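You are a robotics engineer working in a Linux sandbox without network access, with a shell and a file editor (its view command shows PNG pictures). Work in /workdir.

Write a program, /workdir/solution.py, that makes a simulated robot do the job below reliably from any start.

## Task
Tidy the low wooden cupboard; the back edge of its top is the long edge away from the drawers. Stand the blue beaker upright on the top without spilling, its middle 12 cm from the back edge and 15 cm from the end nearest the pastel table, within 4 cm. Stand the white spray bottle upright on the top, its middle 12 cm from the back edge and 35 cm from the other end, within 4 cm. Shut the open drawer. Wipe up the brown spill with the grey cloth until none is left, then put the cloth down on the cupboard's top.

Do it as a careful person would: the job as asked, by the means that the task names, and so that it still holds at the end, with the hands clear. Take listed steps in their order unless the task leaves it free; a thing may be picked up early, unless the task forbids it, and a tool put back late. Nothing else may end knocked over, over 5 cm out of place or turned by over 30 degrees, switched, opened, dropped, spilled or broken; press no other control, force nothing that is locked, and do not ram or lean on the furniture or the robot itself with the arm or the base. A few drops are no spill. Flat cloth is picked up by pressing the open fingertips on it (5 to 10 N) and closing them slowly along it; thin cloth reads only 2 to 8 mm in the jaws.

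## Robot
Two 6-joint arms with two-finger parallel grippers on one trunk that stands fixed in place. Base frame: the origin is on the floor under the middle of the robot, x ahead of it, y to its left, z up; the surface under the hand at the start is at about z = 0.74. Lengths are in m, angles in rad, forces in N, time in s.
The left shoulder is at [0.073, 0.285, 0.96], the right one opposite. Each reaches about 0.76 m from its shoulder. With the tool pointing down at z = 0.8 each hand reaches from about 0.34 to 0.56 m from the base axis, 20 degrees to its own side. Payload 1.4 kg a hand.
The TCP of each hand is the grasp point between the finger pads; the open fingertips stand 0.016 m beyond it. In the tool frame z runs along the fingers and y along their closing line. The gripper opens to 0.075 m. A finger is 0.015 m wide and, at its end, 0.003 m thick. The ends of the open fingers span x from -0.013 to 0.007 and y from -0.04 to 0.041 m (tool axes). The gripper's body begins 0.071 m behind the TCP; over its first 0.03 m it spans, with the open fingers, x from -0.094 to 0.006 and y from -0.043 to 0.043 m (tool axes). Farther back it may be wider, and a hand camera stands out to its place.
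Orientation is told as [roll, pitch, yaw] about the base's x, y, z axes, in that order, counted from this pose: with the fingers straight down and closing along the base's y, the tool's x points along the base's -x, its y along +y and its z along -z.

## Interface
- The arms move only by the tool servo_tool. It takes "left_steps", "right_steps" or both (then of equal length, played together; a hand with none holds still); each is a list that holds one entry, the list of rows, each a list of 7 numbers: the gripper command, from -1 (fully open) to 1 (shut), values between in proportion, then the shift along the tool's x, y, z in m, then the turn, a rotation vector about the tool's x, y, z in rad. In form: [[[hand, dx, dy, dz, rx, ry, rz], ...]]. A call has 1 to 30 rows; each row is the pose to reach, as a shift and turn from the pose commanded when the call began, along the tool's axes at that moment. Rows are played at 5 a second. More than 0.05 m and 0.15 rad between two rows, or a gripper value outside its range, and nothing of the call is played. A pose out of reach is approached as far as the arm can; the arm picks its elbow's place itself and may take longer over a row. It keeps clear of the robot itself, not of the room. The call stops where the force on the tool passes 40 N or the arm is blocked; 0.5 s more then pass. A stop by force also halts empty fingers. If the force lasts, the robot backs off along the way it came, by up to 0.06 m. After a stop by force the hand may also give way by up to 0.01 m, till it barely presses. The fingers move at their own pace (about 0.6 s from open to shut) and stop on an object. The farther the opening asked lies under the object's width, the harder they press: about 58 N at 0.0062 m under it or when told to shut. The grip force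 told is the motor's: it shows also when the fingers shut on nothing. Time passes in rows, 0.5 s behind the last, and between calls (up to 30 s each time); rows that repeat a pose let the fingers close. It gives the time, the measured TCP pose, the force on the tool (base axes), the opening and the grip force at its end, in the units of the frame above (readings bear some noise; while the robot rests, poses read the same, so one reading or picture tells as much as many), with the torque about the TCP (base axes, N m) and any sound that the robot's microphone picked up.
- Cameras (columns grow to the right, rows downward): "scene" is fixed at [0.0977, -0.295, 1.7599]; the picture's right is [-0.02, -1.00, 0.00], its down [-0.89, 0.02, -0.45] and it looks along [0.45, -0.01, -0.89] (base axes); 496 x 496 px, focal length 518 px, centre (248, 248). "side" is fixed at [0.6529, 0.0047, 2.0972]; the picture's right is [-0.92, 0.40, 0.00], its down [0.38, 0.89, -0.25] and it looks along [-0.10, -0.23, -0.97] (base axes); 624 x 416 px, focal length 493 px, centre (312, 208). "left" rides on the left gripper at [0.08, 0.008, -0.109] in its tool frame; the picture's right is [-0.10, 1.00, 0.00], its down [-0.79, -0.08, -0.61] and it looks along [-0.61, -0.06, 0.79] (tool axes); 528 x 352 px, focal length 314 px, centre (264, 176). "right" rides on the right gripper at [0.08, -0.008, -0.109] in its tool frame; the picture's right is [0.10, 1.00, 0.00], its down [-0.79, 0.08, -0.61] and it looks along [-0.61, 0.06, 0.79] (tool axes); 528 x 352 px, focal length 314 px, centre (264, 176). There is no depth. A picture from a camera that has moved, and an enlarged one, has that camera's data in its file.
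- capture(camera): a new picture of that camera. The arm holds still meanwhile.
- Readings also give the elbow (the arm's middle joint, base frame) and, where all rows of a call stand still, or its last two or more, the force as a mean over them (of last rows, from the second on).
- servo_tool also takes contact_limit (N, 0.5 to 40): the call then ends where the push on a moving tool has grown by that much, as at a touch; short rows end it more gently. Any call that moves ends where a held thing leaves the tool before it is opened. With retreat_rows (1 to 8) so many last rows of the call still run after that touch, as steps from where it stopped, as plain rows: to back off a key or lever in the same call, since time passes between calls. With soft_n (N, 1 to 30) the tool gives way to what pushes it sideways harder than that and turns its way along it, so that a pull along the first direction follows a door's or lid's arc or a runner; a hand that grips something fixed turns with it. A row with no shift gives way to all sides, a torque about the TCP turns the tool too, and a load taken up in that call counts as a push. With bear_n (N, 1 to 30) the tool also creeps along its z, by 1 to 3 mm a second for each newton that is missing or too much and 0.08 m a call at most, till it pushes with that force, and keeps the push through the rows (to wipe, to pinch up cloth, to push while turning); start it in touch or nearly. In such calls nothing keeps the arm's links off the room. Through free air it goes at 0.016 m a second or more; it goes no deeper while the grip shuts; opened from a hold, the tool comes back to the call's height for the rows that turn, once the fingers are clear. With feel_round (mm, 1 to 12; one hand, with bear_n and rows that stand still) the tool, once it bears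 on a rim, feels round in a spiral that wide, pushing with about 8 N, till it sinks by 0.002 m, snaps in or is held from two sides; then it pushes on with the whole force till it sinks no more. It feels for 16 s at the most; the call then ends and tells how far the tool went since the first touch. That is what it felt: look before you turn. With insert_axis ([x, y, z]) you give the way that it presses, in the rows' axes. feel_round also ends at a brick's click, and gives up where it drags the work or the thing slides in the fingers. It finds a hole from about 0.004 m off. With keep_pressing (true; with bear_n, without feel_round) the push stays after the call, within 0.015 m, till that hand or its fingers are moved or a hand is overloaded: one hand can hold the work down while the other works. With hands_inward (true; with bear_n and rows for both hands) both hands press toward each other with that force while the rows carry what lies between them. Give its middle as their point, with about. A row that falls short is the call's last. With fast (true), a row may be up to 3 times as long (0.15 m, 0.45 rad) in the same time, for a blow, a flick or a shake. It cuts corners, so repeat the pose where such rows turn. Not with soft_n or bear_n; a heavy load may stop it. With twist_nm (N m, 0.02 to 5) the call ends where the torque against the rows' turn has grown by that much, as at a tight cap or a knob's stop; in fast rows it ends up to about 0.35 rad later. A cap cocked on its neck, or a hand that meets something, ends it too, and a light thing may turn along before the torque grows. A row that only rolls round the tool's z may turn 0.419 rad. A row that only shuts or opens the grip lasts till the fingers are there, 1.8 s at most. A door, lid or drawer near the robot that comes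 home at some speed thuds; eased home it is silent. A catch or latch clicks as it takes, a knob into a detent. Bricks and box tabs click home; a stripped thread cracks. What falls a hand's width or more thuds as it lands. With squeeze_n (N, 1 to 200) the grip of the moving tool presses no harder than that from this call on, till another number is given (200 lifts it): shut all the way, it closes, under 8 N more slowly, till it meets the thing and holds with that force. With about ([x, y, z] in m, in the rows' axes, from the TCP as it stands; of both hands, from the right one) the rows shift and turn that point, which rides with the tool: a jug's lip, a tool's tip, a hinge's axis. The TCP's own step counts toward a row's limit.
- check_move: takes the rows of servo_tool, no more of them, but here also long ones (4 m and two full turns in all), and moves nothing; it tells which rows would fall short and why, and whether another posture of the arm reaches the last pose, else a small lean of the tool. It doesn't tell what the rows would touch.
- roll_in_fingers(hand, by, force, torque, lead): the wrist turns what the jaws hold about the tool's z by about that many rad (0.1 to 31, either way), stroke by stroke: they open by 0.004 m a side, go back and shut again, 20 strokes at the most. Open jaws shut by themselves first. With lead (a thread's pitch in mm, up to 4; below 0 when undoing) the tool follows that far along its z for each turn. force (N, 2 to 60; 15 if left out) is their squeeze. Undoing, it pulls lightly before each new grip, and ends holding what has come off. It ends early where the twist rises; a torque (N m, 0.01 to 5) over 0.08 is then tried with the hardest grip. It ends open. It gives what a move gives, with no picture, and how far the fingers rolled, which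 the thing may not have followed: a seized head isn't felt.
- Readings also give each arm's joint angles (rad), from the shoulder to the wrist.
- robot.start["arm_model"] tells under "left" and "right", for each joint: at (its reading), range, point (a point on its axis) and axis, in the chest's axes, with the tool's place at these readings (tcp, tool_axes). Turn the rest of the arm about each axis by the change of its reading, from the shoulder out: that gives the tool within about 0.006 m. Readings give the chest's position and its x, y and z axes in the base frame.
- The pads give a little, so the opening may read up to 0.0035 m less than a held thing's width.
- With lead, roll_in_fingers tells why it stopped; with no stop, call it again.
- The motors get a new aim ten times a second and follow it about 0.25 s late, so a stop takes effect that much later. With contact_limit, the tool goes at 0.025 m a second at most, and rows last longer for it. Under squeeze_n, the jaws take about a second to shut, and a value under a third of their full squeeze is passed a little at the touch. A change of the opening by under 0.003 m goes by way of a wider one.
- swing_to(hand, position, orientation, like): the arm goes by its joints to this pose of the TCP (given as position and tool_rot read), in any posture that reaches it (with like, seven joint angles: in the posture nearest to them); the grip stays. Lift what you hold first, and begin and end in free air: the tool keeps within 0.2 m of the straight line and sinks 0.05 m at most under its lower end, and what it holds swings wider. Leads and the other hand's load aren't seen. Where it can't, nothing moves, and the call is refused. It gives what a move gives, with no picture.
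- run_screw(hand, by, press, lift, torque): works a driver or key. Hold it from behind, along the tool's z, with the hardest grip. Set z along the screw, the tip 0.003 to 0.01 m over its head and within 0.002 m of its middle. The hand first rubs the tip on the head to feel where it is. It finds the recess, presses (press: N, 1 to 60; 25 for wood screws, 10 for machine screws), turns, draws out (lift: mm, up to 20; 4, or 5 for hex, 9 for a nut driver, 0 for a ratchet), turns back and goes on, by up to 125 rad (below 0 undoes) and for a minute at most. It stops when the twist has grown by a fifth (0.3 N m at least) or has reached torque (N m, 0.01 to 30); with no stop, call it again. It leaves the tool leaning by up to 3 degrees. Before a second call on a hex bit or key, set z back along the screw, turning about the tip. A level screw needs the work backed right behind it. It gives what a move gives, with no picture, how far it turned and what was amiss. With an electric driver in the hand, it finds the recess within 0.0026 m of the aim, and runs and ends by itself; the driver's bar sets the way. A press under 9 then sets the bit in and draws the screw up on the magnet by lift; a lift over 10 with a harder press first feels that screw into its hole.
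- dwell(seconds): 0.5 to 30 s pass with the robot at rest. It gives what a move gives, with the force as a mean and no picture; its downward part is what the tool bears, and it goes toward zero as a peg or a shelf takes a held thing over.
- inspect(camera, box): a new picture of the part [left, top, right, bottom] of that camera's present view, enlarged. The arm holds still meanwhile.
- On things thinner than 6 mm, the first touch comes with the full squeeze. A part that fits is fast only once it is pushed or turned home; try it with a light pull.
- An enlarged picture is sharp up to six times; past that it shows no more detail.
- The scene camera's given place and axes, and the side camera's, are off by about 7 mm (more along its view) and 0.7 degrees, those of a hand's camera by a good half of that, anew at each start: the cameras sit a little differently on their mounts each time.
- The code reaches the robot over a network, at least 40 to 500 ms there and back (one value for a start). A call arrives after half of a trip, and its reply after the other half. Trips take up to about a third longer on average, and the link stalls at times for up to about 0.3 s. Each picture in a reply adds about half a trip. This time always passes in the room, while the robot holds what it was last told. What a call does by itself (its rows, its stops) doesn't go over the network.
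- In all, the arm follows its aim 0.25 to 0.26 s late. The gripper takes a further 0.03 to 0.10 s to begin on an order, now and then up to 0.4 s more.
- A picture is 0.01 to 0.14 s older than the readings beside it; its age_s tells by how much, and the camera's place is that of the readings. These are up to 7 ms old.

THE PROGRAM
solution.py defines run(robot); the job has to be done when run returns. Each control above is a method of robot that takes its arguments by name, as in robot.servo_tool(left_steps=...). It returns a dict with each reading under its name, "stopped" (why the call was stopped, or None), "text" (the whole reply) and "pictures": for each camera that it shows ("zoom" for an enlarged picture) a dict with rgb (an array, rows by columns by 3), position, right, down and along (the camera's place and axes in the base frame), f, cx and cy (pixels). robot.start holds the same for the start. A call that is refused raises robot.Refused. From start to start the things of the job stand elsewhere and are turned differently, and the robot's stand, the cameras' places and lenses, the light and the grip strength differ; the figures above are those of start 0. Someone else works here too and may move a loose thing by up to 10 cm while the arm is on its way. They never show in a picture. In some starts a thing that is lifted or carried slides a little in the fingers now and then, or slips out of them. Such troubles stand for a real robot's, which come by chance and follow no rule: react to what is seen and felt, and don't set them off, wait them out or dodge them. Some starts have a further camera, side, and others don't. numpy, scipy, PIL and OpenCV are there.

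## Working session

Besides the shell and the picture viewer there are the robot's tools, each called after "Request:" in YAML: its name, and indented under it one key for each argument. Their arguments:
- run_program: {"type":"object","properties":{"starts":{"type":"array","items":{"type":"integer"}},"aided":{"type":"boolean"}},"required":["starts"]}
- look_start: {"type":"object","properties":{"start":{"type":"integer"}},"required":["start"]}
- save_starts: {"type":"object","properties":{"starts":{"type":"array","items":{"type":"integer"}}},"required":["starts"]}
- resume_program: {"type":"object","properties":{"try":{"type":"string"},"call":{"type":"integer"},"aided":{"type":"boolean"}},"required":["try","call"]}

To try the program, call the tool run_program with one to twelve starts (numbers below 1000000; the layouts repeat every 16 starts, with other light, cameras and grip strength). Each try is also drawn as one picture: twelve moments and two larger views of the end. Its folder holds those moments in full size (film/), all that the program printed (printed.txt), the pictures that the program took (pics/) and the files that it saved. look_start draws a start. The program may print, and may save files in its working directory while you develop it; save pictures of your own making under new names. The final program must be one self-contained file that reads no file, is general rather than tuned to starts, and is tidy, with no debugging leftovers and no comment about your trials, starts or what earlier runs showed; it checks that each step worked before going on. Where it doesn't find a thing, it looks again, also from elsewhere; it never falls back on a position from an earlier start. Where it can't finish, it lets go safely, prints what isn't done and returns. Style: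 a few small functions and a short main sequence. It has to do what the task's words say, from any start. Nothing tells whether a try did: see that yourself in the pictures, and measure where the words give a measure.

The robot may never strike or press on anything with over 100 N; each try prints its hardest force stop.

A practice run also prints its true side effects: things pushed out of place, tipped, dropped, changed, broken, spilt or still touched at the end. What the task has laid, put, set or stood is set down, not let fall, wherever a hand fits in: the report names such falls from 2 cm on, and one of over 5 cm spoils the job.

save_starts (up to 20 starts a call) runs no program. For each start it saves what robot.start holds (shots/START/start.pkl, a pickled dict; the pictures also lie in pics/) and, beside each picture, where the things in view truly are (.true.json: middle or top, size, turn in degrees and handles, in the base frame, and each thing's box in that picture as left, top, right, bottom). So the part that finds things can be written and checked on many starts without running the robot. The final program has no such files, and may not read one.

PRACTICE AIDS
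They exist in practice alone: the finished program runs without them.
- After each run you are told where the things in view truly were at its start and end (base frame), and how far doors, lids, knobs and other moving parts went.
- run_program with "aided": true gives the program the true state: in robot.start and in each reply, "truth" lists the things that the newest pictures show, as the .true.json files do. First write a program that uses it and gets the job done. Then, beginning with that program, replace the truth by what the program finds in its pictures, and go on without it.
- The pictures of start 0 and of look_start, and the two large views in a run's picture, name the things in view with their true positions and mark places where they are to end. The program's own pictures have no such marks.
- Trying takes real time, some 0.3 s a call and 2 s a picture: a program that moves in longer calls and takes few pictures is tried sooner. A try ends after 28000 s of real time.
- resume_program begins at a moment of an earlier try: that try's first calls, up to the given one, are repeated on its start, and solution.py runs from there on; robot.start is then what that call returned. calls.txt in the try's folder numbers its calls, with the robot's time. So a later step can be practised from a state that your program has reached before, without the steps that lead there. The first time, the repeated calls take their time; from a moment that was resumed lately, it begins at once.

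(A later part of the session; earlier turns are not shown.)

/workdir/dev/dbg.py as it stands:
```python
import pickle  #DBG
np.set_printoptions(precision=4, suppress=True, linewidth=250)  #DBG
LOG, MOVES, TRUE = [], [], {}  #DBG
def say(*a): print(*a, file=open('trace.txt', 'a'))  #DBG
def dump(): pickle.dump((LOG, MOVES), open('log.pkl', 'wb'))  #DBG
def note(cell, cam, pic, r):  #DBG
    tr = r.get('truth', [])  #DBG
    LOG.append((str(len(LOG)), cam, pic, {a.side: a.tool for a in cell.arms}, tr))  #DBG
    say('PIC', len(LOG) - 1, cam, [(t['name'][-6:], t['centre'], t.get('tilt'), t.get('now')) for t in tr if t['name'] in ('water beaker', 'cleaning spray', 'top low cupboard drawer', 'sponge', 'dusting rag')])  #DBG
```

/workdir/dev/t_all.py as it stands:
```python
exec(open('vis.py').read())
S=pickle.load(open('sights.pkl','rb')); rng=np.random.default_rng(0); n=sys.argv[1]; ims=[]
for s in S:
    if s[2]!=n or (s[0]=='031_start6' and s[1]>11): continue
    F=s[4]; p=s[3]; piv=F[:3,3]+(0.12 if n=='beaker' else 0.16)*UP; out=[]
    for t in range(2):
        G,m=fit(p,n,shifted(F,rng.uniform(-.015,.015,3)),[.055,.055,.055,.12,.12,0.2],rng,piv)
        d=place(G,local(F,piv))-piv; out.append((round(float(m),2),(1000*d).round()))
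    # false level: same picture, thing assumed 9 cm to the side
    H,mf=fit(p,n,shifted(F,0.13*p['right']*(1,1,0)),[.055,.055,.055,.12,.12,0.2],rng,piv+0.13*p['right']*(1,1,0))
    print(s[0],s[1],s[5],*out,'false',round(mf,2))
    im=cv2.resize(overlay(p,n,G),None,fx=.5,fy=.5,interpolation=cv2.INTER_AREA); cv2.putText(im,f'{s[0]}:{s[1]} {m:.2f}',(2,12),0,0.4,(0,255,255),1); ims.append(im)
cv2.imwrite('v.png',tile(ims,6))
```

```bash
cd /workdir/dev; export OMP_NUM_THREADS=1; sed -i 's/out.append((round(m,2),/out.append((round(float(m),2),/' t_all.py; python t_all.py beaker; grep -h "plan beaker" ../runs/03[01]*/trace.txt | grep -v "room \[-" | cut -c1-100 | awk 'NR%3==1'
```

```text
030_start0 2 0.75 (0.75, array([ -7., -22.,  11.])) (0.75, array([ -7., -22.,  11.])) false -0.0
030_start0 4 0.71 (0.71, array([ -9., -20.,   7.])) (0.71, array([-10., -19.,   7.])) false -0.0
030_start1 2 0.73 (0.73, array([-1.,  4., 20.])) (0.73, array([-1.,  4., 20.])) false -0.0
030_start1 4 0.8 (-0.0, array([  6., -13.,  -5.])) (-0.0, array([  1., -11.,  -6.])) false -0.0
031_start10 2 0.65 (0.65, array([ 7., -5., 21.])) (0.66, array([ 7., -5., 21.])) false -0.0
031_start10 4 0.78 (0.78, array([ 4., -8., 15.])) (0.78, array([ 5., -8., 15.])) false 0.06
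031_start11 2 0.65 (0.65, array([ 7.,  4., -1.])) (0.65, array([ 7.,  4., -1.])) false 0.63
031_start11 4 0.66 (0.64, array([3., 2., 1.])) (0.64, array([3., 2., 1.])) false 0.41
031_start14 2 0.71 (0.7, array([ 8.,  3., -3.])) (0.7, array([ 8.,  3., -3.])) false 0.49
031_start14 4 0.69 (0.69, array([ 8.,  2., -2.])) (0.69, array([ 8.,  2., -3.])) false 0.46
031_start2 2 0.69 (0.69, array([  6., -10.,   1.])) (0.68, array([  6., -10.,   1.])) false -0.0
031_start2 4 0.54 (0.54, array([ 4., -8.,  3.])) (0.54, array([ 4., -8.,  2.])) false -0.0
031_start4 2 0.7 (0.7, array([-4., -0.,  5.])) (0.69, array([-4., -0.,  5.])) false 0.34
031_start4 4 0.55 (0.56, array([-4., -1.,  4.])) (0.55, array([-4., -1.,  3.])) false -0.0
031_start6 2 0.64 (0.63, array([ -4., -29.,  15.])) (0.64, array([ -4., -29.,  15.])) false -0.0
031_start6 4 0.7 (0.68, array([ -3., -25.,  11.])) (0.69, array([ -3., -25.,  11.])) false -0.0
031_start7 2 0.76 (0.76, array([-39.,   9.,  -5.])) (0.75, array([-28.,   7.,  -7.])) false 0.68
031_start7 4 0.5 (0.59, array([ 3.,  2., -8.])) (0.59, array([ 3.,  2., -8.])) false 0.41
031_start9 2 0.74 (-0.0, array([ -2.,  -3., -11.])) (0.73, array([-3., -6.,  5.])) false -0.0
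031_start9 4 0.58 (0.56, array([ 28., -19.,   6.])) (0.68, array([ 2., -3.,  6.])) false -0.0
plan beaker right 0.03 [-0.0006  0.0006  0.      0.4508 -0.9686  0.    ] gap [0.014] room [0.1075] e
plan beaker left 0.0163 [0.0054 0.2028 0.0065 1.2226 0.8944 0.    ] gap [0.014] room [0.0588] elbow 
plan beaker right 0.0283 [ 0.1006 -0.0011  0.      0.7335  0.4866  0.    ] gap [0.014] room [0.0605]
plan beaker right 0.03 [-0.0028 -0.0011  0.      0.4521 -1.      0.    ] gap [0.014] room [0.0902] e
plan beaker right 0.03 [-0.0006  0.0006  0.      0.4508 -0.9686  0.    ] gap [0.014] room [0.0833] e
plan beaker right 0.03 [-0.0006  0.0006  0.      0.4508 -0.9686  0.    ] gap [0.014] room [0.1075] e
plan beaker right 0.03 [-0.0006  0.0006  0.      0.4508 -0.9686  0.    ] gap [0.014] room [0.0769] e
plan beaker right 0.03 [-0.0006  0.0006  0.      0.4508 -0.9686  0.    ] gap [0.014] room [0.0771] e
plan beaker left 0.0163 [-0.0016  0.205   0.0065  1.2211  0.4953  0.    ] gap [0.014] room [0.0622] 
plan beaker left 0.0136 [0.0028 0.2128 0.0079 1.2831 0.2041 0.    ] gap [0.014] room [0.0348] elbow 
```

View /workdir/dev/v.png

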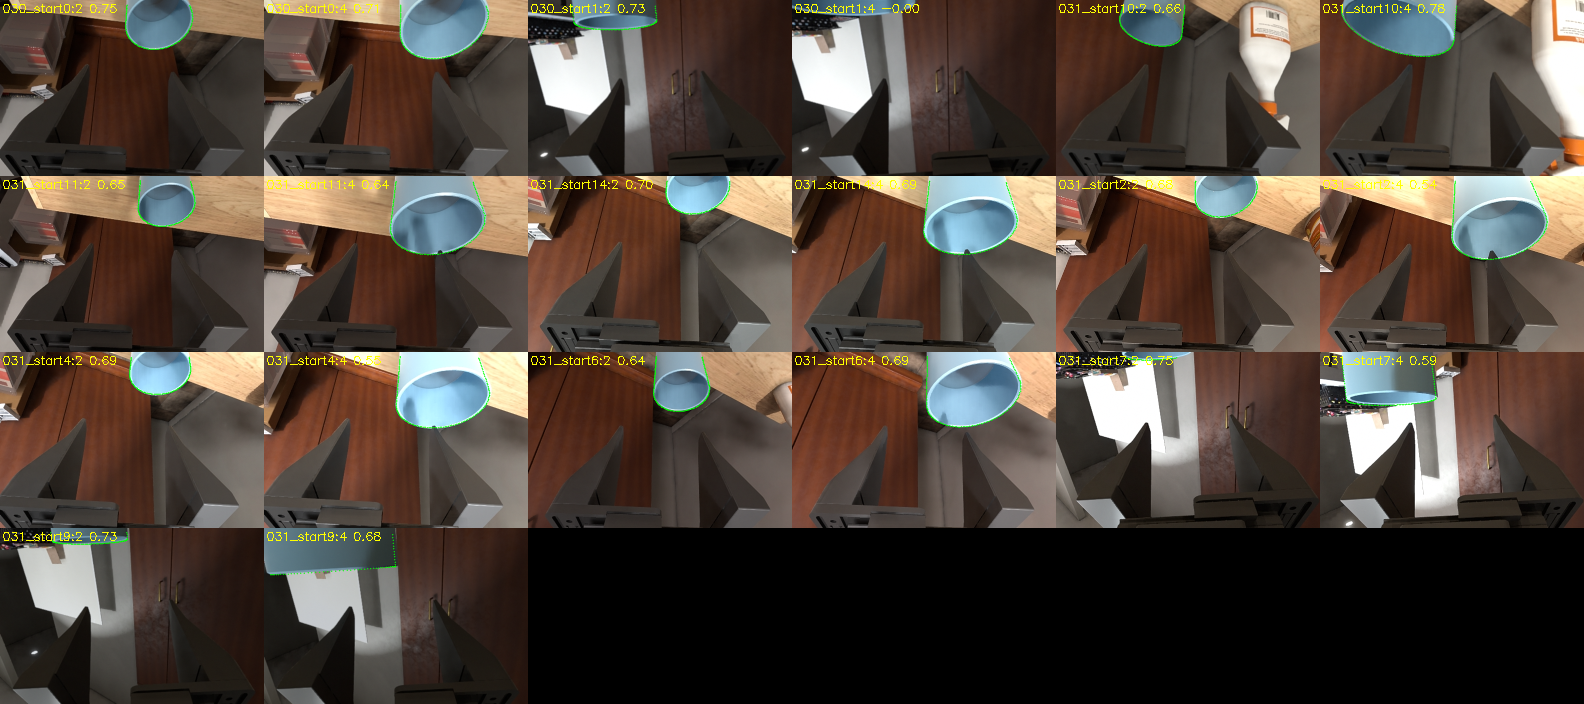

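```bash
cd /workdir/runs; awk '/STEP stand the spray/,/STEP shut/' 031_start14/trace.txt | grep -v "left -1" | sed -E "s/\('(drawer|ng rag|sponge|beaker)[^)]*\),? ?//g" | cut -c1-230; echo; awk '/STEP shut/,/STEP wipe/' 031_start6/trace.txt | grep -v PIC | sed -E 's/ q \[[^]]*\]//' | cut -c1-260
```

```text
STEP stand the spray bottle at its place
PIC 8 scene [(' spray', [0.698, -0.602, 0.875], 0, None), ]
spot bottle 0.31 [-0.3941  0.0947  0.    ]
OFF bottle [-0.2941 -0.0203  0.    ]
plan bottle right 0.0502 [-0.0802 -0.5617  0.0008  1.5452  0.014   0.1571] gap [0.0528] room [0.0626] elbow [2.07 1.76 1.28 1.28 1.96 2.38 2.38 2.57]
    r 29 t 86.1 [0.5861, -0.5328, 0.9152] err [ 2. -3. 10.] F [-1.1, 0.6, 3.4] gap 0.0752 q [-0.38  0.68  2.06 -1.15 -0.14  0.  ] lag [ -3. -19. -13.  23.   0.  -2.]   
PIC 9 right [(' spray', [0.698, -0.602, 0.875], 0, None), ]
sight bottle 0.29 [ 0.0111 -0.0096 -0.0007] [ 0.3 -1.9  5.3]
plan bottle right 0.0517 [-0.0525 -0.6556  0.      1.5741  0.0145  0.1585] gap [0.0513] room [0.0596] elbow [2.01 1.69 1.17 1.18 1.88 2.26 2.26 2.43]
    r 4 t 92.3 [0.6468, -0.5711, 0.9119] err [ 0. -0. 10.] F [-6.0, 2.1, 1.8] gap 0.0752 q [-0.41  0.89  1.69 -1.03 -0.09  0.  ] lag [  2. -17.   1.   2.  -8.   0.]   
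    r 1 t 93.2 [0.6463, -0.5707, 0.9025] err [-0.  0.  1.] F [-4.9, 2.7, 4.0] gap 0.0752 q [-0.41  0.9   1.69 -1.03 -0.08 -0.  ] lag [  2. -15.   2.   4.  -5.  -2.]   
PIC 10 scene [(' spray', [0.698, -0.602, 0.875], 0, None), ]
spot bottle 0.3 [-0.394   0.0947  0.    ]
PIC 11 right [(' spray', [0.698, -0.602, 0.875], 0, None), ]
sight bottle 0.29 [-0.0051  0.0008  0.0022] [ 1.6 -0.1  4.4]
plan bottle right 0.0518 [-0.0523 -0.6368  0.0005  1.5716  0.0144  0.1584] gap [0.0513] room [0.0602] elbow [2.04 1.72 1.22 1.22 1.91 2.29 2.3  2.46]
    r 1 t 104.9 [0.6432, -0.5709, 0.8971] err [ 2. -1. -7.] F [4.0, -1.4, -1.4] gap 0.0752 q [-0.42  0.9   1.7  -1.03 -0.08 -0.  ] lag [  1.   6. -15.   9.  -5.  -2.]   
    r 1 t 105.8 [0.6413, -0.5694, 0.8976] err [-0.  1. -7.] F [6.9, -3.2, -3.5] gap 0.0752 q [-0.41  0.89  1.72 -1.03 -0.08 -0.  ] lag [  1.  13. -15.  13.  -3.  -3.]   
    r 1 t 106.7 [0.6417, -0.5698, 0.9033] err [ 0.  0. -1.] F [3.5, -0.9, -0.8] gap 0.0752 q [-0.42  0.88  1.72 -1.03 -0.08  0.  ] lag [  1.  14. -16.  15.  -2.  -1.]   
    r 7 t 108.8 [0.7071, -0.6044, 0.9192] err [-0.  1. 15.] F [-9.3, 3.6, 1.9] gap 0.0752 q [-0.42  1.09  1.23 -0.78 -0.07  0.  ] lag [  2. -17.   1.   2.  -4.  -3.]   
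    r 1 t 109.8 [0.7078, -0.6049, 0.9074] err [0. 1. 3.] F [-2.6, 1.2, 2.0] gap 0.0752 q [-0.42  1.12  1.22 -0.77 -0.07  0.  ] lag [  3. -15.  -2.   5.  -2.  -3.]   
    r 1 t 110.7 [0.7076, -0.6056, 0.9053] err [ 0. -0.  1.] F [-9.4, 3.1, 3.5] gap 0.0752 q [-0.42  1.12  1.22 -0.76 -0.07  0.  ] lag [  4. -16.  -3.   8.  -4.  -3.]   
PIC 12 right [(' spray', [0.698, -0.602, 0.875], 0, None), ]
    r 1 t 112.6 [0.7088, -0.6065, 0.9116] err [ 1. -1.  7.] F [-6.0, 3.7, 2.1] gap 0.0369 q [-0.43  1.12  1.21 -0.78 -0.07  0.  ] lag [  2. -14.  -8. -12.  -0.   0.]   
    r 1 t 114.0 [0.7096, -0.6078, 0.9173] err [ 1. -1.  6.] F [0.8, 0.3, -1.0] gap 0.0317 q [-0.43  1.12  1.21 -0.8  -0.06  0.01] lag [  1. -15.  -5.  -9.  -0.   0.]   
    r 1 t 115.6 [0.7089, -0.6081, 0.9134] err [ 0. -2.  2.] F [-3.6, 1.3, 0.5] gap 0.0752 q [-0.43  1.12  1.21 -0.78 -0.06  0.01] lag [  0. -13.  -5.   5.  -0.   0.]   
    r 6 t 117.5 [0.6475, -0.5779, 0.8966] err [  0.  -3. -15.] F [4.9, -2.0, -1.6] gap 0.0752 q [-0.43  0.93  1.67 -1.02 -0.07  0.01] lag [ -3.  15. -17.  20.   4.  -1.]   
TROUBLE the bottle is not in the fingers
    r 30 t 124.4 [0.2725, -0.083, 1.3302] err [ 75.   3. 183.] F [1.2, -2.4, -5.3] gap 0.0752 q [ 0.6  -0.6   1.71  0.31  0.36  0.05] lag [ 56. -10.  19.  -6. -58. -31.]   
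    r 12 t 127.5 [0.195, -0.0821, 1.1506] err [-2.  4.  3.] F [1.8, -0.9, 2.2] gap 0.0752 q [ 1.05 -0.75  2.    0.73 -0.06  0.01] lag [ 52.  -4.   5. -24. -59.   7.]   
PIC 13 scene [(' spray', [0.698, -0.603, 0.875], 0, None), ]
spot bottle 0.31 [-0.3945  0.0951  0.    ]
OFF bottle [-0.2945 -0.0199  0.    ]
plan bottle right 0.0509 [-0.054  -0.655   0.004   1.5713  0.0144  0.1582] gap [0.0515] room [0.06] elbow [2.03 1.72 1.21 1.21 1.91 2.3  2.3  2.46]
    r 30 t 143.1 [0.5849, -0.5446, 0.9052] err [-4. -3.  1.] F [-2.9, 1.9, 4.0] gap 0.0752 q [-0.41  0.73  2.05 -1.2  -0.08 -0.03] lag [ -8. -13.  12.   8.   9. -26.]   
PIC 14 right [(' spray', [0.698, -0.603, 0.875], 0, None), ]
sight bottle 0.3 [ 0.0053 -0.0028 -0.0007] [ 0.7 -1.8  5.2]
plan bottle right 0.0519 [-0.0612 -0.641   0.001   1.5754  0.0146  0.1585] gap [0.0513] room [0.0592] elbow [2.   1.68 1.16 1.16 1.87 2.27 2.27 2.44]
    r 4 t 149.3 [0.6448, -0.5757, 0.9095] err [-3. -3.  6.] F [-5.8, 3.7, 0.9] gap 0.0752 q [-0.42  0.89  1.69 -1.03 -0.08 -0.03] lag [ -8. -14.  10.  -7.  15. -26.]   
    r 1 t 150.2 [0.6459, -0.5747, 0.9032] err [-2. -2. -0.] F [-5.7, 1.9, 1.6] gap 0.0752 q [-0.42  0.9   1.68 -1.02 -0.09 -0.01] lag [-11. -13.  10.  -8.  15. -30.]   
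PIC 15 scene [(' spray', [0.698, -0.603, 0.875], 0, None), ]
spot bottle 0.3 [-0.3945  0.095  -0.    ]
PIC 16 right [(' spray', [0.698, -0.603, 0.875], 0, None), ]
sight bottle 0.3 [-0.0036  0.0052  0.0006] [ 1.8 -0.2  4.3]
plan bottle right 0.0516 [-0.073  -0.5887  0.0002  1.5622  0.0142  0.1581] gap [0.0517] room [0.0613] elbow [2.03 1.71 1.2  1.2  1.91 2.32 2.32 2.51]
    r 1 t 161.8 [0.6446, -0.5707, 0.8982] err [ 1. -4. -7.] F [2.9, -2.1, -2.0] gap 0.0752 q [-0.41  0.9   1.7  -1.02 -0.11 -0.01] lag [-14.  13.  -5. -18.  17. -28.]   
    r 1 t 162.7 [0.6445, -0.5662, 0.8977] err [ 0.  0. -7.] F [6.6, -3.7, -5.5] gap 0.0752 q [-0.4   0.89  1.71 -1.01 -0.11 -0.  ] lag [-12.  22.  -6. -18.  16. -31.]   
    r 1 t 163.6 [0.644, -0.5654, 0.9046] err [-0.  1. -0.] F [3.4, -1.4, -2.0] gap 0.0752 q [-0.4   0.88  1.71 -1.01 -0.11  0.01] lag [-13.  17.  -3. -13.  17. -21.]   
    r 7 t 165.8 [0.7095, -0.598, 0.9176] err [ 0.  5. 13.] F [-11.7, 4.9, 3.3] gap 0.0752 q [-0.41  1.09  1.23 -0.74 -0.11  0.01] lag [ -5. -17.  17. -16.   6. -22.]   
    r 2 t 166.9 [0.7106, -0.602, 0.9057] err [1. 1. 2.] F [-4.5, 3.1, 1.6] gap 0.0752 q [-0.41  1.12  1.2  -0.74 -0.1   0.01] lag [ -3. -11.   7.  -8.   1. -17.]   
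PIC 17 right [(' spray', [0.698, -0.603, 0.875], 0, None), ]
    r 1 t 168.8 [0.7101, -0.6055, 0.9089] err [ 1. -2.  5.] F [-4.1, 1.8, 1.4] gap 0.0398 q [-0.42  1.12  1.19 -0.75 -0.11  0.  ] lag [ -6. -10.   4. -17.  -4. -22.]   
    r 30 t 175.6 [0.4176, -0.6273, 0.9194] err [ 2. -5. 15.] F [-3.2, 0.9, 5.9] gap 0.03 q [-0.48  0.6   2.31 -1.38 -0.87 -0.02] lag [-10. -15.  -4. -55.  -3. -49.]   
PIC 18 right [(' spray', [0.413, -0.618, 0.876], 5, None), ]
    r 1 t 176.8 [0.4174, -0.6284, 0.9201] err [-0. -1.  1.] F [-4.2, 1.8, 1.3] gap 0.0299 q [-0.48  0.61  2.3  -1.4  -0.87 -0.02] lag [ -8.  -0.  10. -36.   7. -32.]   
    r 1 t 179.0 [0.4168, -0.628, 0.9195] err [-1. -1.  0.] F [0.6, -0.1, 0.1] gap 0.0747 q [-0.48  0.61  2.31 -1.4  -0.87 -0.02] lag [ -6.  -0.  12. -35.   1. -32.]   
    r 6 t 180.9 [0.4045, -0.5643, 0.9127] err [ 3. -5. -4.] F [2.5, -0.6, -3.4] gap 0.0748 q [-0.32  0.57  2.46 -1.53 -1.02 -0.05] lag [-18.   8.  -6.  -7.  25. -26.]   
    r 28 t 187.3 [0.1941, -0.0837, 1.1437] err [-3.  3. -4.] F [-0.7, -0.3, 2.9] gap 0.0748 q [ 1.06 -0.76  2.02  0.74 -0.08  0.01] lag [ 65.  -6.  19. -13. -78.  10.]   
PIC 19 scene [(' spray', [0.411, -0.604, 0.875], 0, None), ]
spot bottle 0.29 [-0.1062  0.0954 -0.    ]
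OFF bottle [-0.0062 -0.0196 -0.    ]
STEP shut the drawer

STEP shut the drawer
drawer edge 0.5633099 0.1
plan push left -0.083 [ 0.2071  0.46   -0.8402  0.9445  0.9031 -0.3305  0.7421  0.9134] hard [1217. 1955. 3214. 4076.] elbow [1.58 1.44 1.23 0.85] slack [0.09 0.22 0.2  0.1 ]
plan push right 0.0219 [-0.1564  0.4544  0.7665  0.8574 -0.5374  0.4465  0.9931 -0.8583] hard [216. 300. 377. 454.] elbow [0.84 0.94 0.98 0.97] slack [0.12 0.14 0.13 0.11]
    r 30 t 202.7 [0.6876, -0.3652, 1.0055] err [ 237. -250.  535.] F [-0.4, 0.1, 0.1] gap 0.0 lag [ -7.   3. -39.  40.   5.  12.]   
    r 28 t 209.2 [0.4663, -0.1083, 0.4802] err [16.  6. 10.] F [-5.0, -5.0, 6.1] gap 0.0 lag [-10.   5. -69.  43.  -4.   0.]   
    r 1 t 210.1 [0.4658, -0.1086, 0.4793] err [15.  6.  9.] F [-2.6, -4.0, 5.3] gap 0.0 lag [-10.   7. -73.  43.  -4.   0.]   
    r 1 t 211.0 [0.4458, -0.1202, 0.4651] err [-5. -5. -5.] F [2.5, 2.3, -2.8] gap 0.0 lag [-10.  19. -62.  40.  -5.   1.]   
    r 1 t 212.0 [0.4511, -0.1158, 0.4686] err [ 1. -1. -2.] F [4.9, 3.7, -7.9] gap 0.0 lag [-13.  26. -79.  49.  -6.   2.]   
    r 2 t 213.2 [0.4459, -0.1287, 0.4667] err [-5.  2. -3.] F [-2.0, -1.7, 1.4] gap 0.0 lag [ -2.  23. -66.  49.   5.   9.]   
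    r 2 t 214.3 [0.4453, -0.1412, 0.466] err [-6.  1. -4.] F [-4.5, -4.2, 4.9] gap 0.0 lag [ -5.  22. -60.  44.   8.   8.]   
    r 2 t 215.5 [0.4462, -0.147, 0.4661] err [-5.  7. -4.] F [1.2, 3.8, -4.7] gap 0.0 lag [  3.  20. -64.  41.  18.  10.]   
    r 1 t 216.4 [0.4475, -0.1476, 0.4661] err [-4. 14. -4.] F [2.2, 7.5, -8.0] gap 0.0 lag [ 14.  13. -52.  17.  26.  11.]   
    r 3 t 217.8 [0.4476, -0.1491, 0.4669] err [-3. 13. -3.] F [1.3, 7.9, -4.4] gap 0.0 lag [ 23.   0. -62.  -8.  64.  18.]   
    r 3 t 219.1 [0.4464, -0.1504, 0.4665] err [-5. 11. -3.] F [-3.0, 6.1, 0.9] gap 0.0 lag [ 38.  -6. -76. -30.  97.  34.]   
    r 3 t 220.5 [0.4462, -0.152, 0.4661] err [-5. 14. -4.] F [-0.9, 13.2, -2.2] gap 0.0 lag [ 55. -18. -85. -66. 132.  46.]   
    r 3 t 221.9 [0.4455, -0.153, 0.4657] err [-6. 13. -4.] F [-0.2, 14.3, -2.1] gap 0.0 lag [ 70. -25. -99. -94. 165.  57.]   
    r 3 t 223.2 [0.4441, -0.1553, 0.4648] err [-7. 10. -5.] F [-1.0, 16.7, -2.0] gap 0.0 lag [  82.  -36. -102. -131.  199.   67.]   
    r 3 t 225.1 [0.4506, -0.159, 0.4637] err [-1. 10. -6.] F [-3.5, -3.0, 5.7] gap 0.0 lag [  80.  -53.  -99. -198.  260.   78.]  stopped in row 3 (right hand): the arm was blocked (hand on something outside); the commanded pose is now the measured one ['stops
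    r 21 t 230.5 [0.4443, -0.1895, 0.4664] err [ -7. -16.  -3.] F [-3.3, -1.6, 5.4] gap 0.0 lag [  68.  -77.  -38. -261.  228.   92.]  stopped in row 21 (right hand): the arm was blocked (hand on something outside); the commanded pose is now the measured one [
    r 20 t 235.5 [0.429, -0.2343, 0.468] err [-23. -31.  -1.] F [3.8, 16.8, -6.6] gap 0.0 lag [  68.  -55.  -28. -186.  173.   84.]   ['stops so far: 2']
    r 4 t 237.0 [0.4289, -0.2581, 0.4691] err [-24.  -9.   0.] F [-2.7, 21.9, -0.7] gap 0.0 lag [ 105.  -67.   10. -174.  199.   90.]   ['heard: click', 'stops so far: 2']
    r 4 t 238.5 [0.4292, -0.2494, 0.4717] err [0. 9. 3.] F [0.6, -0.9, 2.5] gap 0.0 lag [ 11. -16.   2. -29.   1.  10.]   ['stops so far: 2']
    r 8 t 240.9 [0.4349, -0.1292, 0.468] err [-16. -14.  -2.] F [-1.5, -2.6, 4.4] gap 0.0 lag [  1.  28. -42.  77. -44. -13.]   ['stops so far: 2']
    r 30 t 248.2 [0.4079, -0.0862, 1.2704] err [256. -23. 123.] F [0.3, 0.7, -0.6] gap 0.0751 lag [-17.   4.   5.  -8.   5.  17.]   ['stops so far: 2']
    r 24 t 251.7 [0.1352, -0.1576, 1.2701] err [-17. -94. 123.] F [1.2, 0.6, -2.5] gap 0.0751 lag [ -43. -131. -407.  276.  -17. -195.]   ['stops so far: 2']
drawer edge 0.106658205 0.212
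STEP wipe up the spill and put the cloth down
```

```bash
cd /workdir/runs; for d in 030_start* 031_start*; do echo "== $d"; awk '/STEP stand the spray/,/STEP shut/' $d/trace.txt | grep -E "plan bottle" | tail -1 | cut -c1-100;  awk '/STEP stand the spray/,/STEP shut/' $d/trace.txt | grep -B2 -A1 -E "^    [lr] 30 t" | grep -v PIC | sed -E 's/ q \[[^]]*\]//; s/ lag.*//' | tail -3| cut -c1-150; grep "OFF bottle" $d/trace.txt | tail -1; done
```

```text
== 030_start0
plan bottle right 0.0607 [-0.6468 -0.1457  0.      1.6337  0.02    0.1546] gap [0.0447] room [0.0402
--
    r 1 t 120.6 [0.7727, -0.2042, 0.9184] err [ 1.  1. -2.] F [-5.2, -2.3, 1.7] gap 0.0444
    r 30 t 127.4 [0.6358, -0.3681, 0.922] err [-2.  1.  1.] F [-3.7, 1.7, 1.2] gap 0.0443
OFF bottle [-0.0041 -0.0154 -0.    ]
== 030_start1
plan bottle left 0.0703 [ 0.0546 -0.3365  0.      1.5497  0.0145  0.135 ] gap [0.0431] room [0.0398]
    l 1 t 111.5 [0.3365, 0.8209, 0.9018] err [-1.  0. -3.] F [-1.9, -2.8, 1.4] gap 0.0448
    l 30 t 118.3 [0.486, 0.5823, 0.8968] err [-4.  1. -8.] F [-0.8, -0.4, 2.6] gap 0.0448
OFF bottle [-0.0013 -0.0058  0.    ]
== 031_start10
plan bottle right 0.0576 [-0.6683  0.0423  0.0001  1.6706  0.0163  0.1617] gap [0.0474] room [0.0374
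--
    r 1 t 128.9 [0.7621, -0.3843, 0.9245] err [ 0. -2. -2.] F [-9.0, -0.2, 1.5] gap 0.0476
    r 30 t 135.8 [0.6456, -0.4359, 0.9539] err [-3.  1. 28.] F [-0.5, 0.6, 4.9] gap 0.0296
OFF bottle [-0.009   0.0037  0.    ]
== 031_start11
plan bottle right 0.0681 [ 0.6046 -0.0138  0.0002  1.6208  0.02    0.1428] gap [0.0425] room [0.0315
    r 6 t 123.9 [0.5942, -0.4154, 0.8746] err [  2.  -1. -14.] F [4.6, -0.4, -6.4] gap 0.0747
    r 30 t 130.9 [0.025, -0.595, 1.1394] err [ 23. -48.  -8.] F [2.3, -0.5, -2.0] gap 0.0747
    r 2 t 131.9 [-0.0028, -0.543, 1.1433] err [-5.  4. -4.] F [3.0, -0.3, -2.7] gap 0.0747
OFF bottle [-0.0092 -0.0128 -0.    ]
== 031_start14
plan bottle right 0.0516 [-0.073  -0.5887  0.0002  1.5622  0.0142  0.1581] gap [0.0517] room [0.0613
--
    r 1 t 168.8 [0.7101, -0.6055, 0.9089] err [ 1. -2.  5.] F [-4.1, 1.8, 1.4] gap 0.0398
    r 30 t 175.6 [0.4176, -0.6273, 0.9194] err [ 2. -5. 15.] F [-3.2, 0.9, 5.9] gap 0.03
OFF bottle [-0.0062 -0.0196 -0.    ]
== 031_start2
plan bottle right 0.0717 [-0.1749 -0.0166  0.0003  1.6192  0.0198  0.141 ] gap [0.0416] room [0.0301
    r 6 t 130.2 [0.6385, -0.2975, 0.8781] err [ -1.   0. -15.] F [3.4, -0.5, -3.1] gap 0.0748
    r 30 t 137.3 [0.096, -0.6508, 1.1206] err [  94. -104.  -27.] F [1.9, -1.5, 0.1] gap 0.0748
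    r 5 t 138.9 [-0.0004, -0.5503, 1.142] err [-3. -3. -5.] F [-1.9, -0.1, -2.0] gap 0.0748
OFF bottle [-0.0001 -0.0081  0.    ]
== 031_start4
plan bottle right 0.0515 [-0.0228  0.5481  0.      1.5551  0.0142  0.1577] gap [0.0521] room [0.0618
    r 1 t 109.0 [0.5419, -0.6369, 0.9106] err [1. 2. 2.] F [-2.5, 2.8, 2.4] gap 0.044
    r 30 t 115.9 [0.3998, -0.6227, 0.9112] err [-0.  3.  3.] F [-1.4, 1.8, 4.9] gap 0.0439
OFF bottle [ 0.0106 -0.0047  0.    ]
== 031_start6
plan bottle right 0.0622 [ 0.9    -0.0937  0.      1.4954  0.0195  0.1412] gap [0.0416] room [0.0534
OFF bottle [-0.19    0.0144 -0.    ]
== 031_start7
plan bottle left 0.0648 [-0.7907 -0.0306  0.0001  1.5227  0.0187  0.1584] gap [0.04] room [0.0669] e
--
    l 1 t 114.9 [0.3914, 0.7323, 0.8945] err [-0.  0.  2.] F [-1.2, -1.0, 0.1] gap 0.0398
    l 30 t 121.6 [0.511, 0.5792, 0.89] err [-1. -2. -3.] F [-3.1, -2.2, 1.6] gap 0.04
OFF bottle [ 0.0061 -0.0049 -0.    ]
== 031_start9
plan bottle left 0.0575 [0.4106 0.2684 0.     1.5713 0.0199 0.1518] gap [0.0472] room [0.0537] elbow
    l 6 t 130.3 [0.4781, 0.5322, 0.9021] err [ 6.  1. -7.] F [3.2, 2.2, -4.6] gap 0.0745
    l 30 t 137.3 [0.0708, 0.5823, 1.0965] err [ 68.  35. -51.] F [-1.5, -1.1, -5.8] gap 0.0745
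    l 5 t 139.0 [-0.0003, 0.5448, 1.145] err [-3. -2. -2.] F [-0.6, 1.5, -3.0] gap 0.0745
OFF bottle [ 0.0025 -0.0018 -0.    ]
```

```bash
cd /workdir/runs; for d in 030_start* 031_start*; do echo "== $d $(awk '/STEP shut/,/STEP wipe/' $d/trace.txt | grep -E 'drawer edge' | tr '\n' ' ')"; awk '/STEP shut/,/STEP wipe/' $d/trace.txt | grep "plan push" | cut -c1-125;  awk '/STEP shut/,/STEP wipe/' $d/trace.txt | python3 -c "
import sys,re,numpy as np
P=[];out=[]
for l in sys.stdin:
    m=re.match(r'\s+[lr] (\d+) t \S+ (\[.*?\]) err .* F (\[.*?\]) gap (\S+)',l)
    if m and float(m[4])<0.01:
        p=np.array(eval(m[2]));F=np.array(eval(m[3]))
        if P: out.append('%d/%d%s'%(1000*np.linalg.norm(p-P[-1]),np.linalg.norm(F[:2]),'C' if 'click' in l else 'B' if 'blocked' in l else ''))
        P.append(p)
print(' '.join(out))
"; done; cat ../dev/t_plan.py
```

```text
== 030_start0 drawer edge 0.29415202 0.10200000000000001 drawer edge 0.058212206 0.07200000000000001 
plan push left -0.0065 [-0.2031  0.46   -0.2026  0.63    1.2287 -0.2378  0.8747  1.2093] hard [1434. 2055. 2989. 5078.] elbow
plan push right 0.0175 [-0.1252  0.4589  0.3355  0.399  -1.1228  0.2014  0.8752 -1.2801] hard [245. 347. 458. 571.] elbow [1.
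272/6 0/3 5/4 0/1 12/0 11/4 11/3 3/2 1/6 2/10 1/15 2/14 6/15 6/14 8/15 9/16 12/14 10/15 12/16 11/15 14/15 7/19C 8/2 129/2
== 030_start1 drawer edge 0.41589266 0.094 drawer edge 0.04792484 0.242 
plan push left 0.0198 [ 0.1731  0.4537 -0.32    0.5593  1.0914 -0.2099  0.9163  1.2441] hard [325. 443. 543. 628.] elbow [1.1
plan push right -0.0226 [ 0.2322  0.46   -0.3963  0.7958  1.1893 -0.3516  0.7697  1.1647] hard [1774. 2911. 4548. 7134.] elbo
441/5 0/2 4/1 8/2 7/1 8/3 8/2 7/0 8/4 1/4 0/6 1/7 1/12 1/14 2/17 12/15 9/15 12/15 13/16 10/16 12/15 17/14 9/20C 6/1 147/4
== 031_start10 drawer edge 0.42162648 0.094 drawer edge 0.06891984 0.096 
plan push left -0.0202 [-0.229   0.46   -0.2679  0.7199  1.2123 -0.3052  0.7695  1.1837] hard [1862. 2879. 4340. 7281.] elbow
plan push right 0.0196 [-0.1742  0.4555  0.3018  0.5452 -1.1129  0.2127  0.924  -1.2168] hard [322. 441. 542. 630.] elbow [1.
1/2 8/4 11/2 12/1 3/3 1/8 1/11 2/14 2/17 11/15 14/13 14/15 12/16 13/15 16/14 16/16C 7/2 127/4
== 031_start11 drawer edge 0.491568 0.096 drawer edge 0.06769732 0.11 
plan push left -0.0172 [-0.2288  0.46   -0.3428  0.7657  1.0886 -0.3212  0.7738  1.1354] hard [1775. 2763. 4183. 6794.] elbow
plan push right 0.018 [-0.1566  0.4592  0.3668  0.5621 -1.1702  0.1593  0.8907 -1.3223] hard [364. 481. 568. 635.] elbow [1.2
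503/4 0/1 4/0 9/4 11/4 11/3 12/2 12/1 3/5 1/7 1/11 0/14 1/15 8/18 7/14 7/15 7/17 10/15 7/14 7/16 8/14 8/14 6/15 8/15 10/15C 4/1 152/0
== 031_start14 drawer edge 0.49056554 0.10200000000000001 drawer edge 0.06903845 0.076 
plan push left -0.0928 [ 0.2262  0.46   -0.3941  0.8175  0.6956 -0.3272  0.7656  0.8196] hard [1775. 2651. 3656. 4465.] elbow
plan push right 0.0205 [-0.1403  0.4543  0.8518  0.859  -0.7329  0.432   0.9568 -0.8625] hard [221. 304. 376. 440.] elbow [0.
374/4 0/0 15/2 9/4 1/0 13/1 10/1 11/2 11/7 4/3 1/3 1/4 1/6 0/11 1/12 5/17 4/14 4/16 14/15 15/12 15/13 14/13 11/12 14/14C 6/1 158/5
== 031_start2 drawer edge 0.42885327 0.108 drawer edge 0.07212723 0.106 
plan push left -0.0102 [-0.1521  0.4599 -0.2926  0.8396  1.0639 -0.3336  0.8248  1.1147] hard [1445. 2155. 3392. 6038.] elbow
plan push right 0.0061 [-0.1356  0.4573  0.8769  0.6939 -0.1251  0.5861  0.8953 -0.7517] hard [258. 397. 511. 593.] elbow [1.
642/3 106/0 0/2 7/5 8/1 7/1 6/1 9/3 4/3 0/1 2/6 1/8 1/10 2/15 2/16 16/15 13/13 16/15 16/15 16/15 21/19C 7/1 140/0
== 031_start4 drawer edge 0.5981168 0.096 drawer edge 0.07841592 0.216 
plan push left -0.0834 [ 0.2082  0.4596 -0.1892  0.8211  0.5262 -0.2293  0.7941  0.6179] hard [1775. 2662. 3601. 4466.] elbow
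plan push right 0.0227 [-0.1502  0.4589  0.7726  0.805  -0.6142  0.4774  1.0409 -0.7911] hard [207. 294. 377. 463.] elbow [0.
533/1 0/0 5/4 2/1 12/3 14/0 12/1 11/3 1/5 1/7 1/11 1/10 0/15 10/15 5/12 8/14 5/15 6/14 9/15 7/15 6/13 9/16 7/13 8/14 11/16 3/20C 7/2 147/3
== 031_start6 drawer edge 0.5633099 0.1 drawer edge 0.106658205 0.212 
plan push left -0.083 [ 0.2071  0.46   -0.8402  0.9445  0.9031 -0.3305  0.7421  0.9134] hard [1217. 1955. 3214. 4076.] elbow 
plan push right 0.0219 [-0.1564  0.4544  0.7665  0.8574 -0.5374  0.4465  0.9931 -0.8583] hard [216. 300. 377. 454.] elbow [0.
625/7 1/4 27/3 7/6 14/2 12/6 5/3 1/7 1/8 1/6 1/13 1/14 2/16 7/4B 31/3B 47/17 23/22C 9/1 120/3
== 031_start7 drawer edge 0.42335248 0.104 drawer edge 0.094271824 0.07200000000000001 
plan push left 0.0164 [ 0.1413  0.4576 -0.3197  0.4865  1.2258 -0.1295  0.8699  1.3704] hard [342. 464. 573. 659.] elbow [1.2
plan push right -0.0248 [ 0.2414  0.46   -0.3747  0.719   1.1792 -0.3474  0.7683  1.1419] hard [1804. 2724. 4155. 6972.] elbo
657/1 0/1 1/0 4/1 12/0 10/0 8/1 11/2 10/3 8/4 1/3 1/8 0/11 0/13 0/15 1/16 12/17 9/15 13/15 9/15 13/15 10/15 9/14 10/14 7/18C 7/5 155/2
== 031_start9 drawer edge 0.44822502 0.10200000000000001 drawer edge 0.07312088 0.112 
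plan push left 0.0187 [ 0.163   0.4562 -0.4098  0.5313  1.2712 -0.207   0.9109  1.3109] hard [358. 479. 577. 648.] elbow [1.2
plan push right -0.0384 [ 0.2373  0.4598  0.3459  0.7103 -1.274   0.3535  0.7632 -1.2587] hard [1937. 2977. 4646. 8228.] elbo
662/1 0/1 5/0 2/0 12/2 10/1 11/1 11/2 4/5 0/5 1/8 1/10 1/13 0/17 6/15 7/15 7/15 8/16 7/15 6/14 8/15 8/15 5/15 9/14 6/15 10/15 5/21C 5/3 146/1
import sys,time,os
exec(open('full.py').read()); exec(open('dbg.py').read())
from truth import truth
from util import load
src=open('vis.py').read(); exec(src[src.index('np.set_print'):])
say=lambda *a:print('  ',*a) if (a[0].startswith('plan') and not any(isinstance(x,float) and x<-0.3 for x in a)) else None
class R: pass
what=sys.argv[1]
for i in map(int,sys.argv[2:]):
    r=R(); r.start=dict(load(i)); T=truth(i)
    for side,g in (('left',-1),('right',1)):
        q=FOLDED; r.start[side+'_joint angles']=[-1.2,q[1],0,q[2],q[3],np.pi/2,0]
    cell=Cell(r); cell.top=topof(T); cell.things=true_frames(T); cell.drawer=0.1; print(i); t=time.time()
    for n in GRASPS:
        if n in what: [plan_carry(a,n,cell.things[n]) for a in cell.arms]
        cell.things[n]=shifted(cell.things[n],place(cell.top,GRASPS[n].goal)-cell.things[n][:3,3])
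    if 'push' in what: [plan_push(a) for a in cell.arms]
    if 'wipe' in what: [plan_wipe(a,np.array([-.278,-.085,0]),0.11,np.array([(-.08,-.185,0),(.045,-.185,0),(.045,-.075,0),(-.08,-.075,0)])) for a in cell.arms]
    print('   t',round(time.time()-t,1))
```

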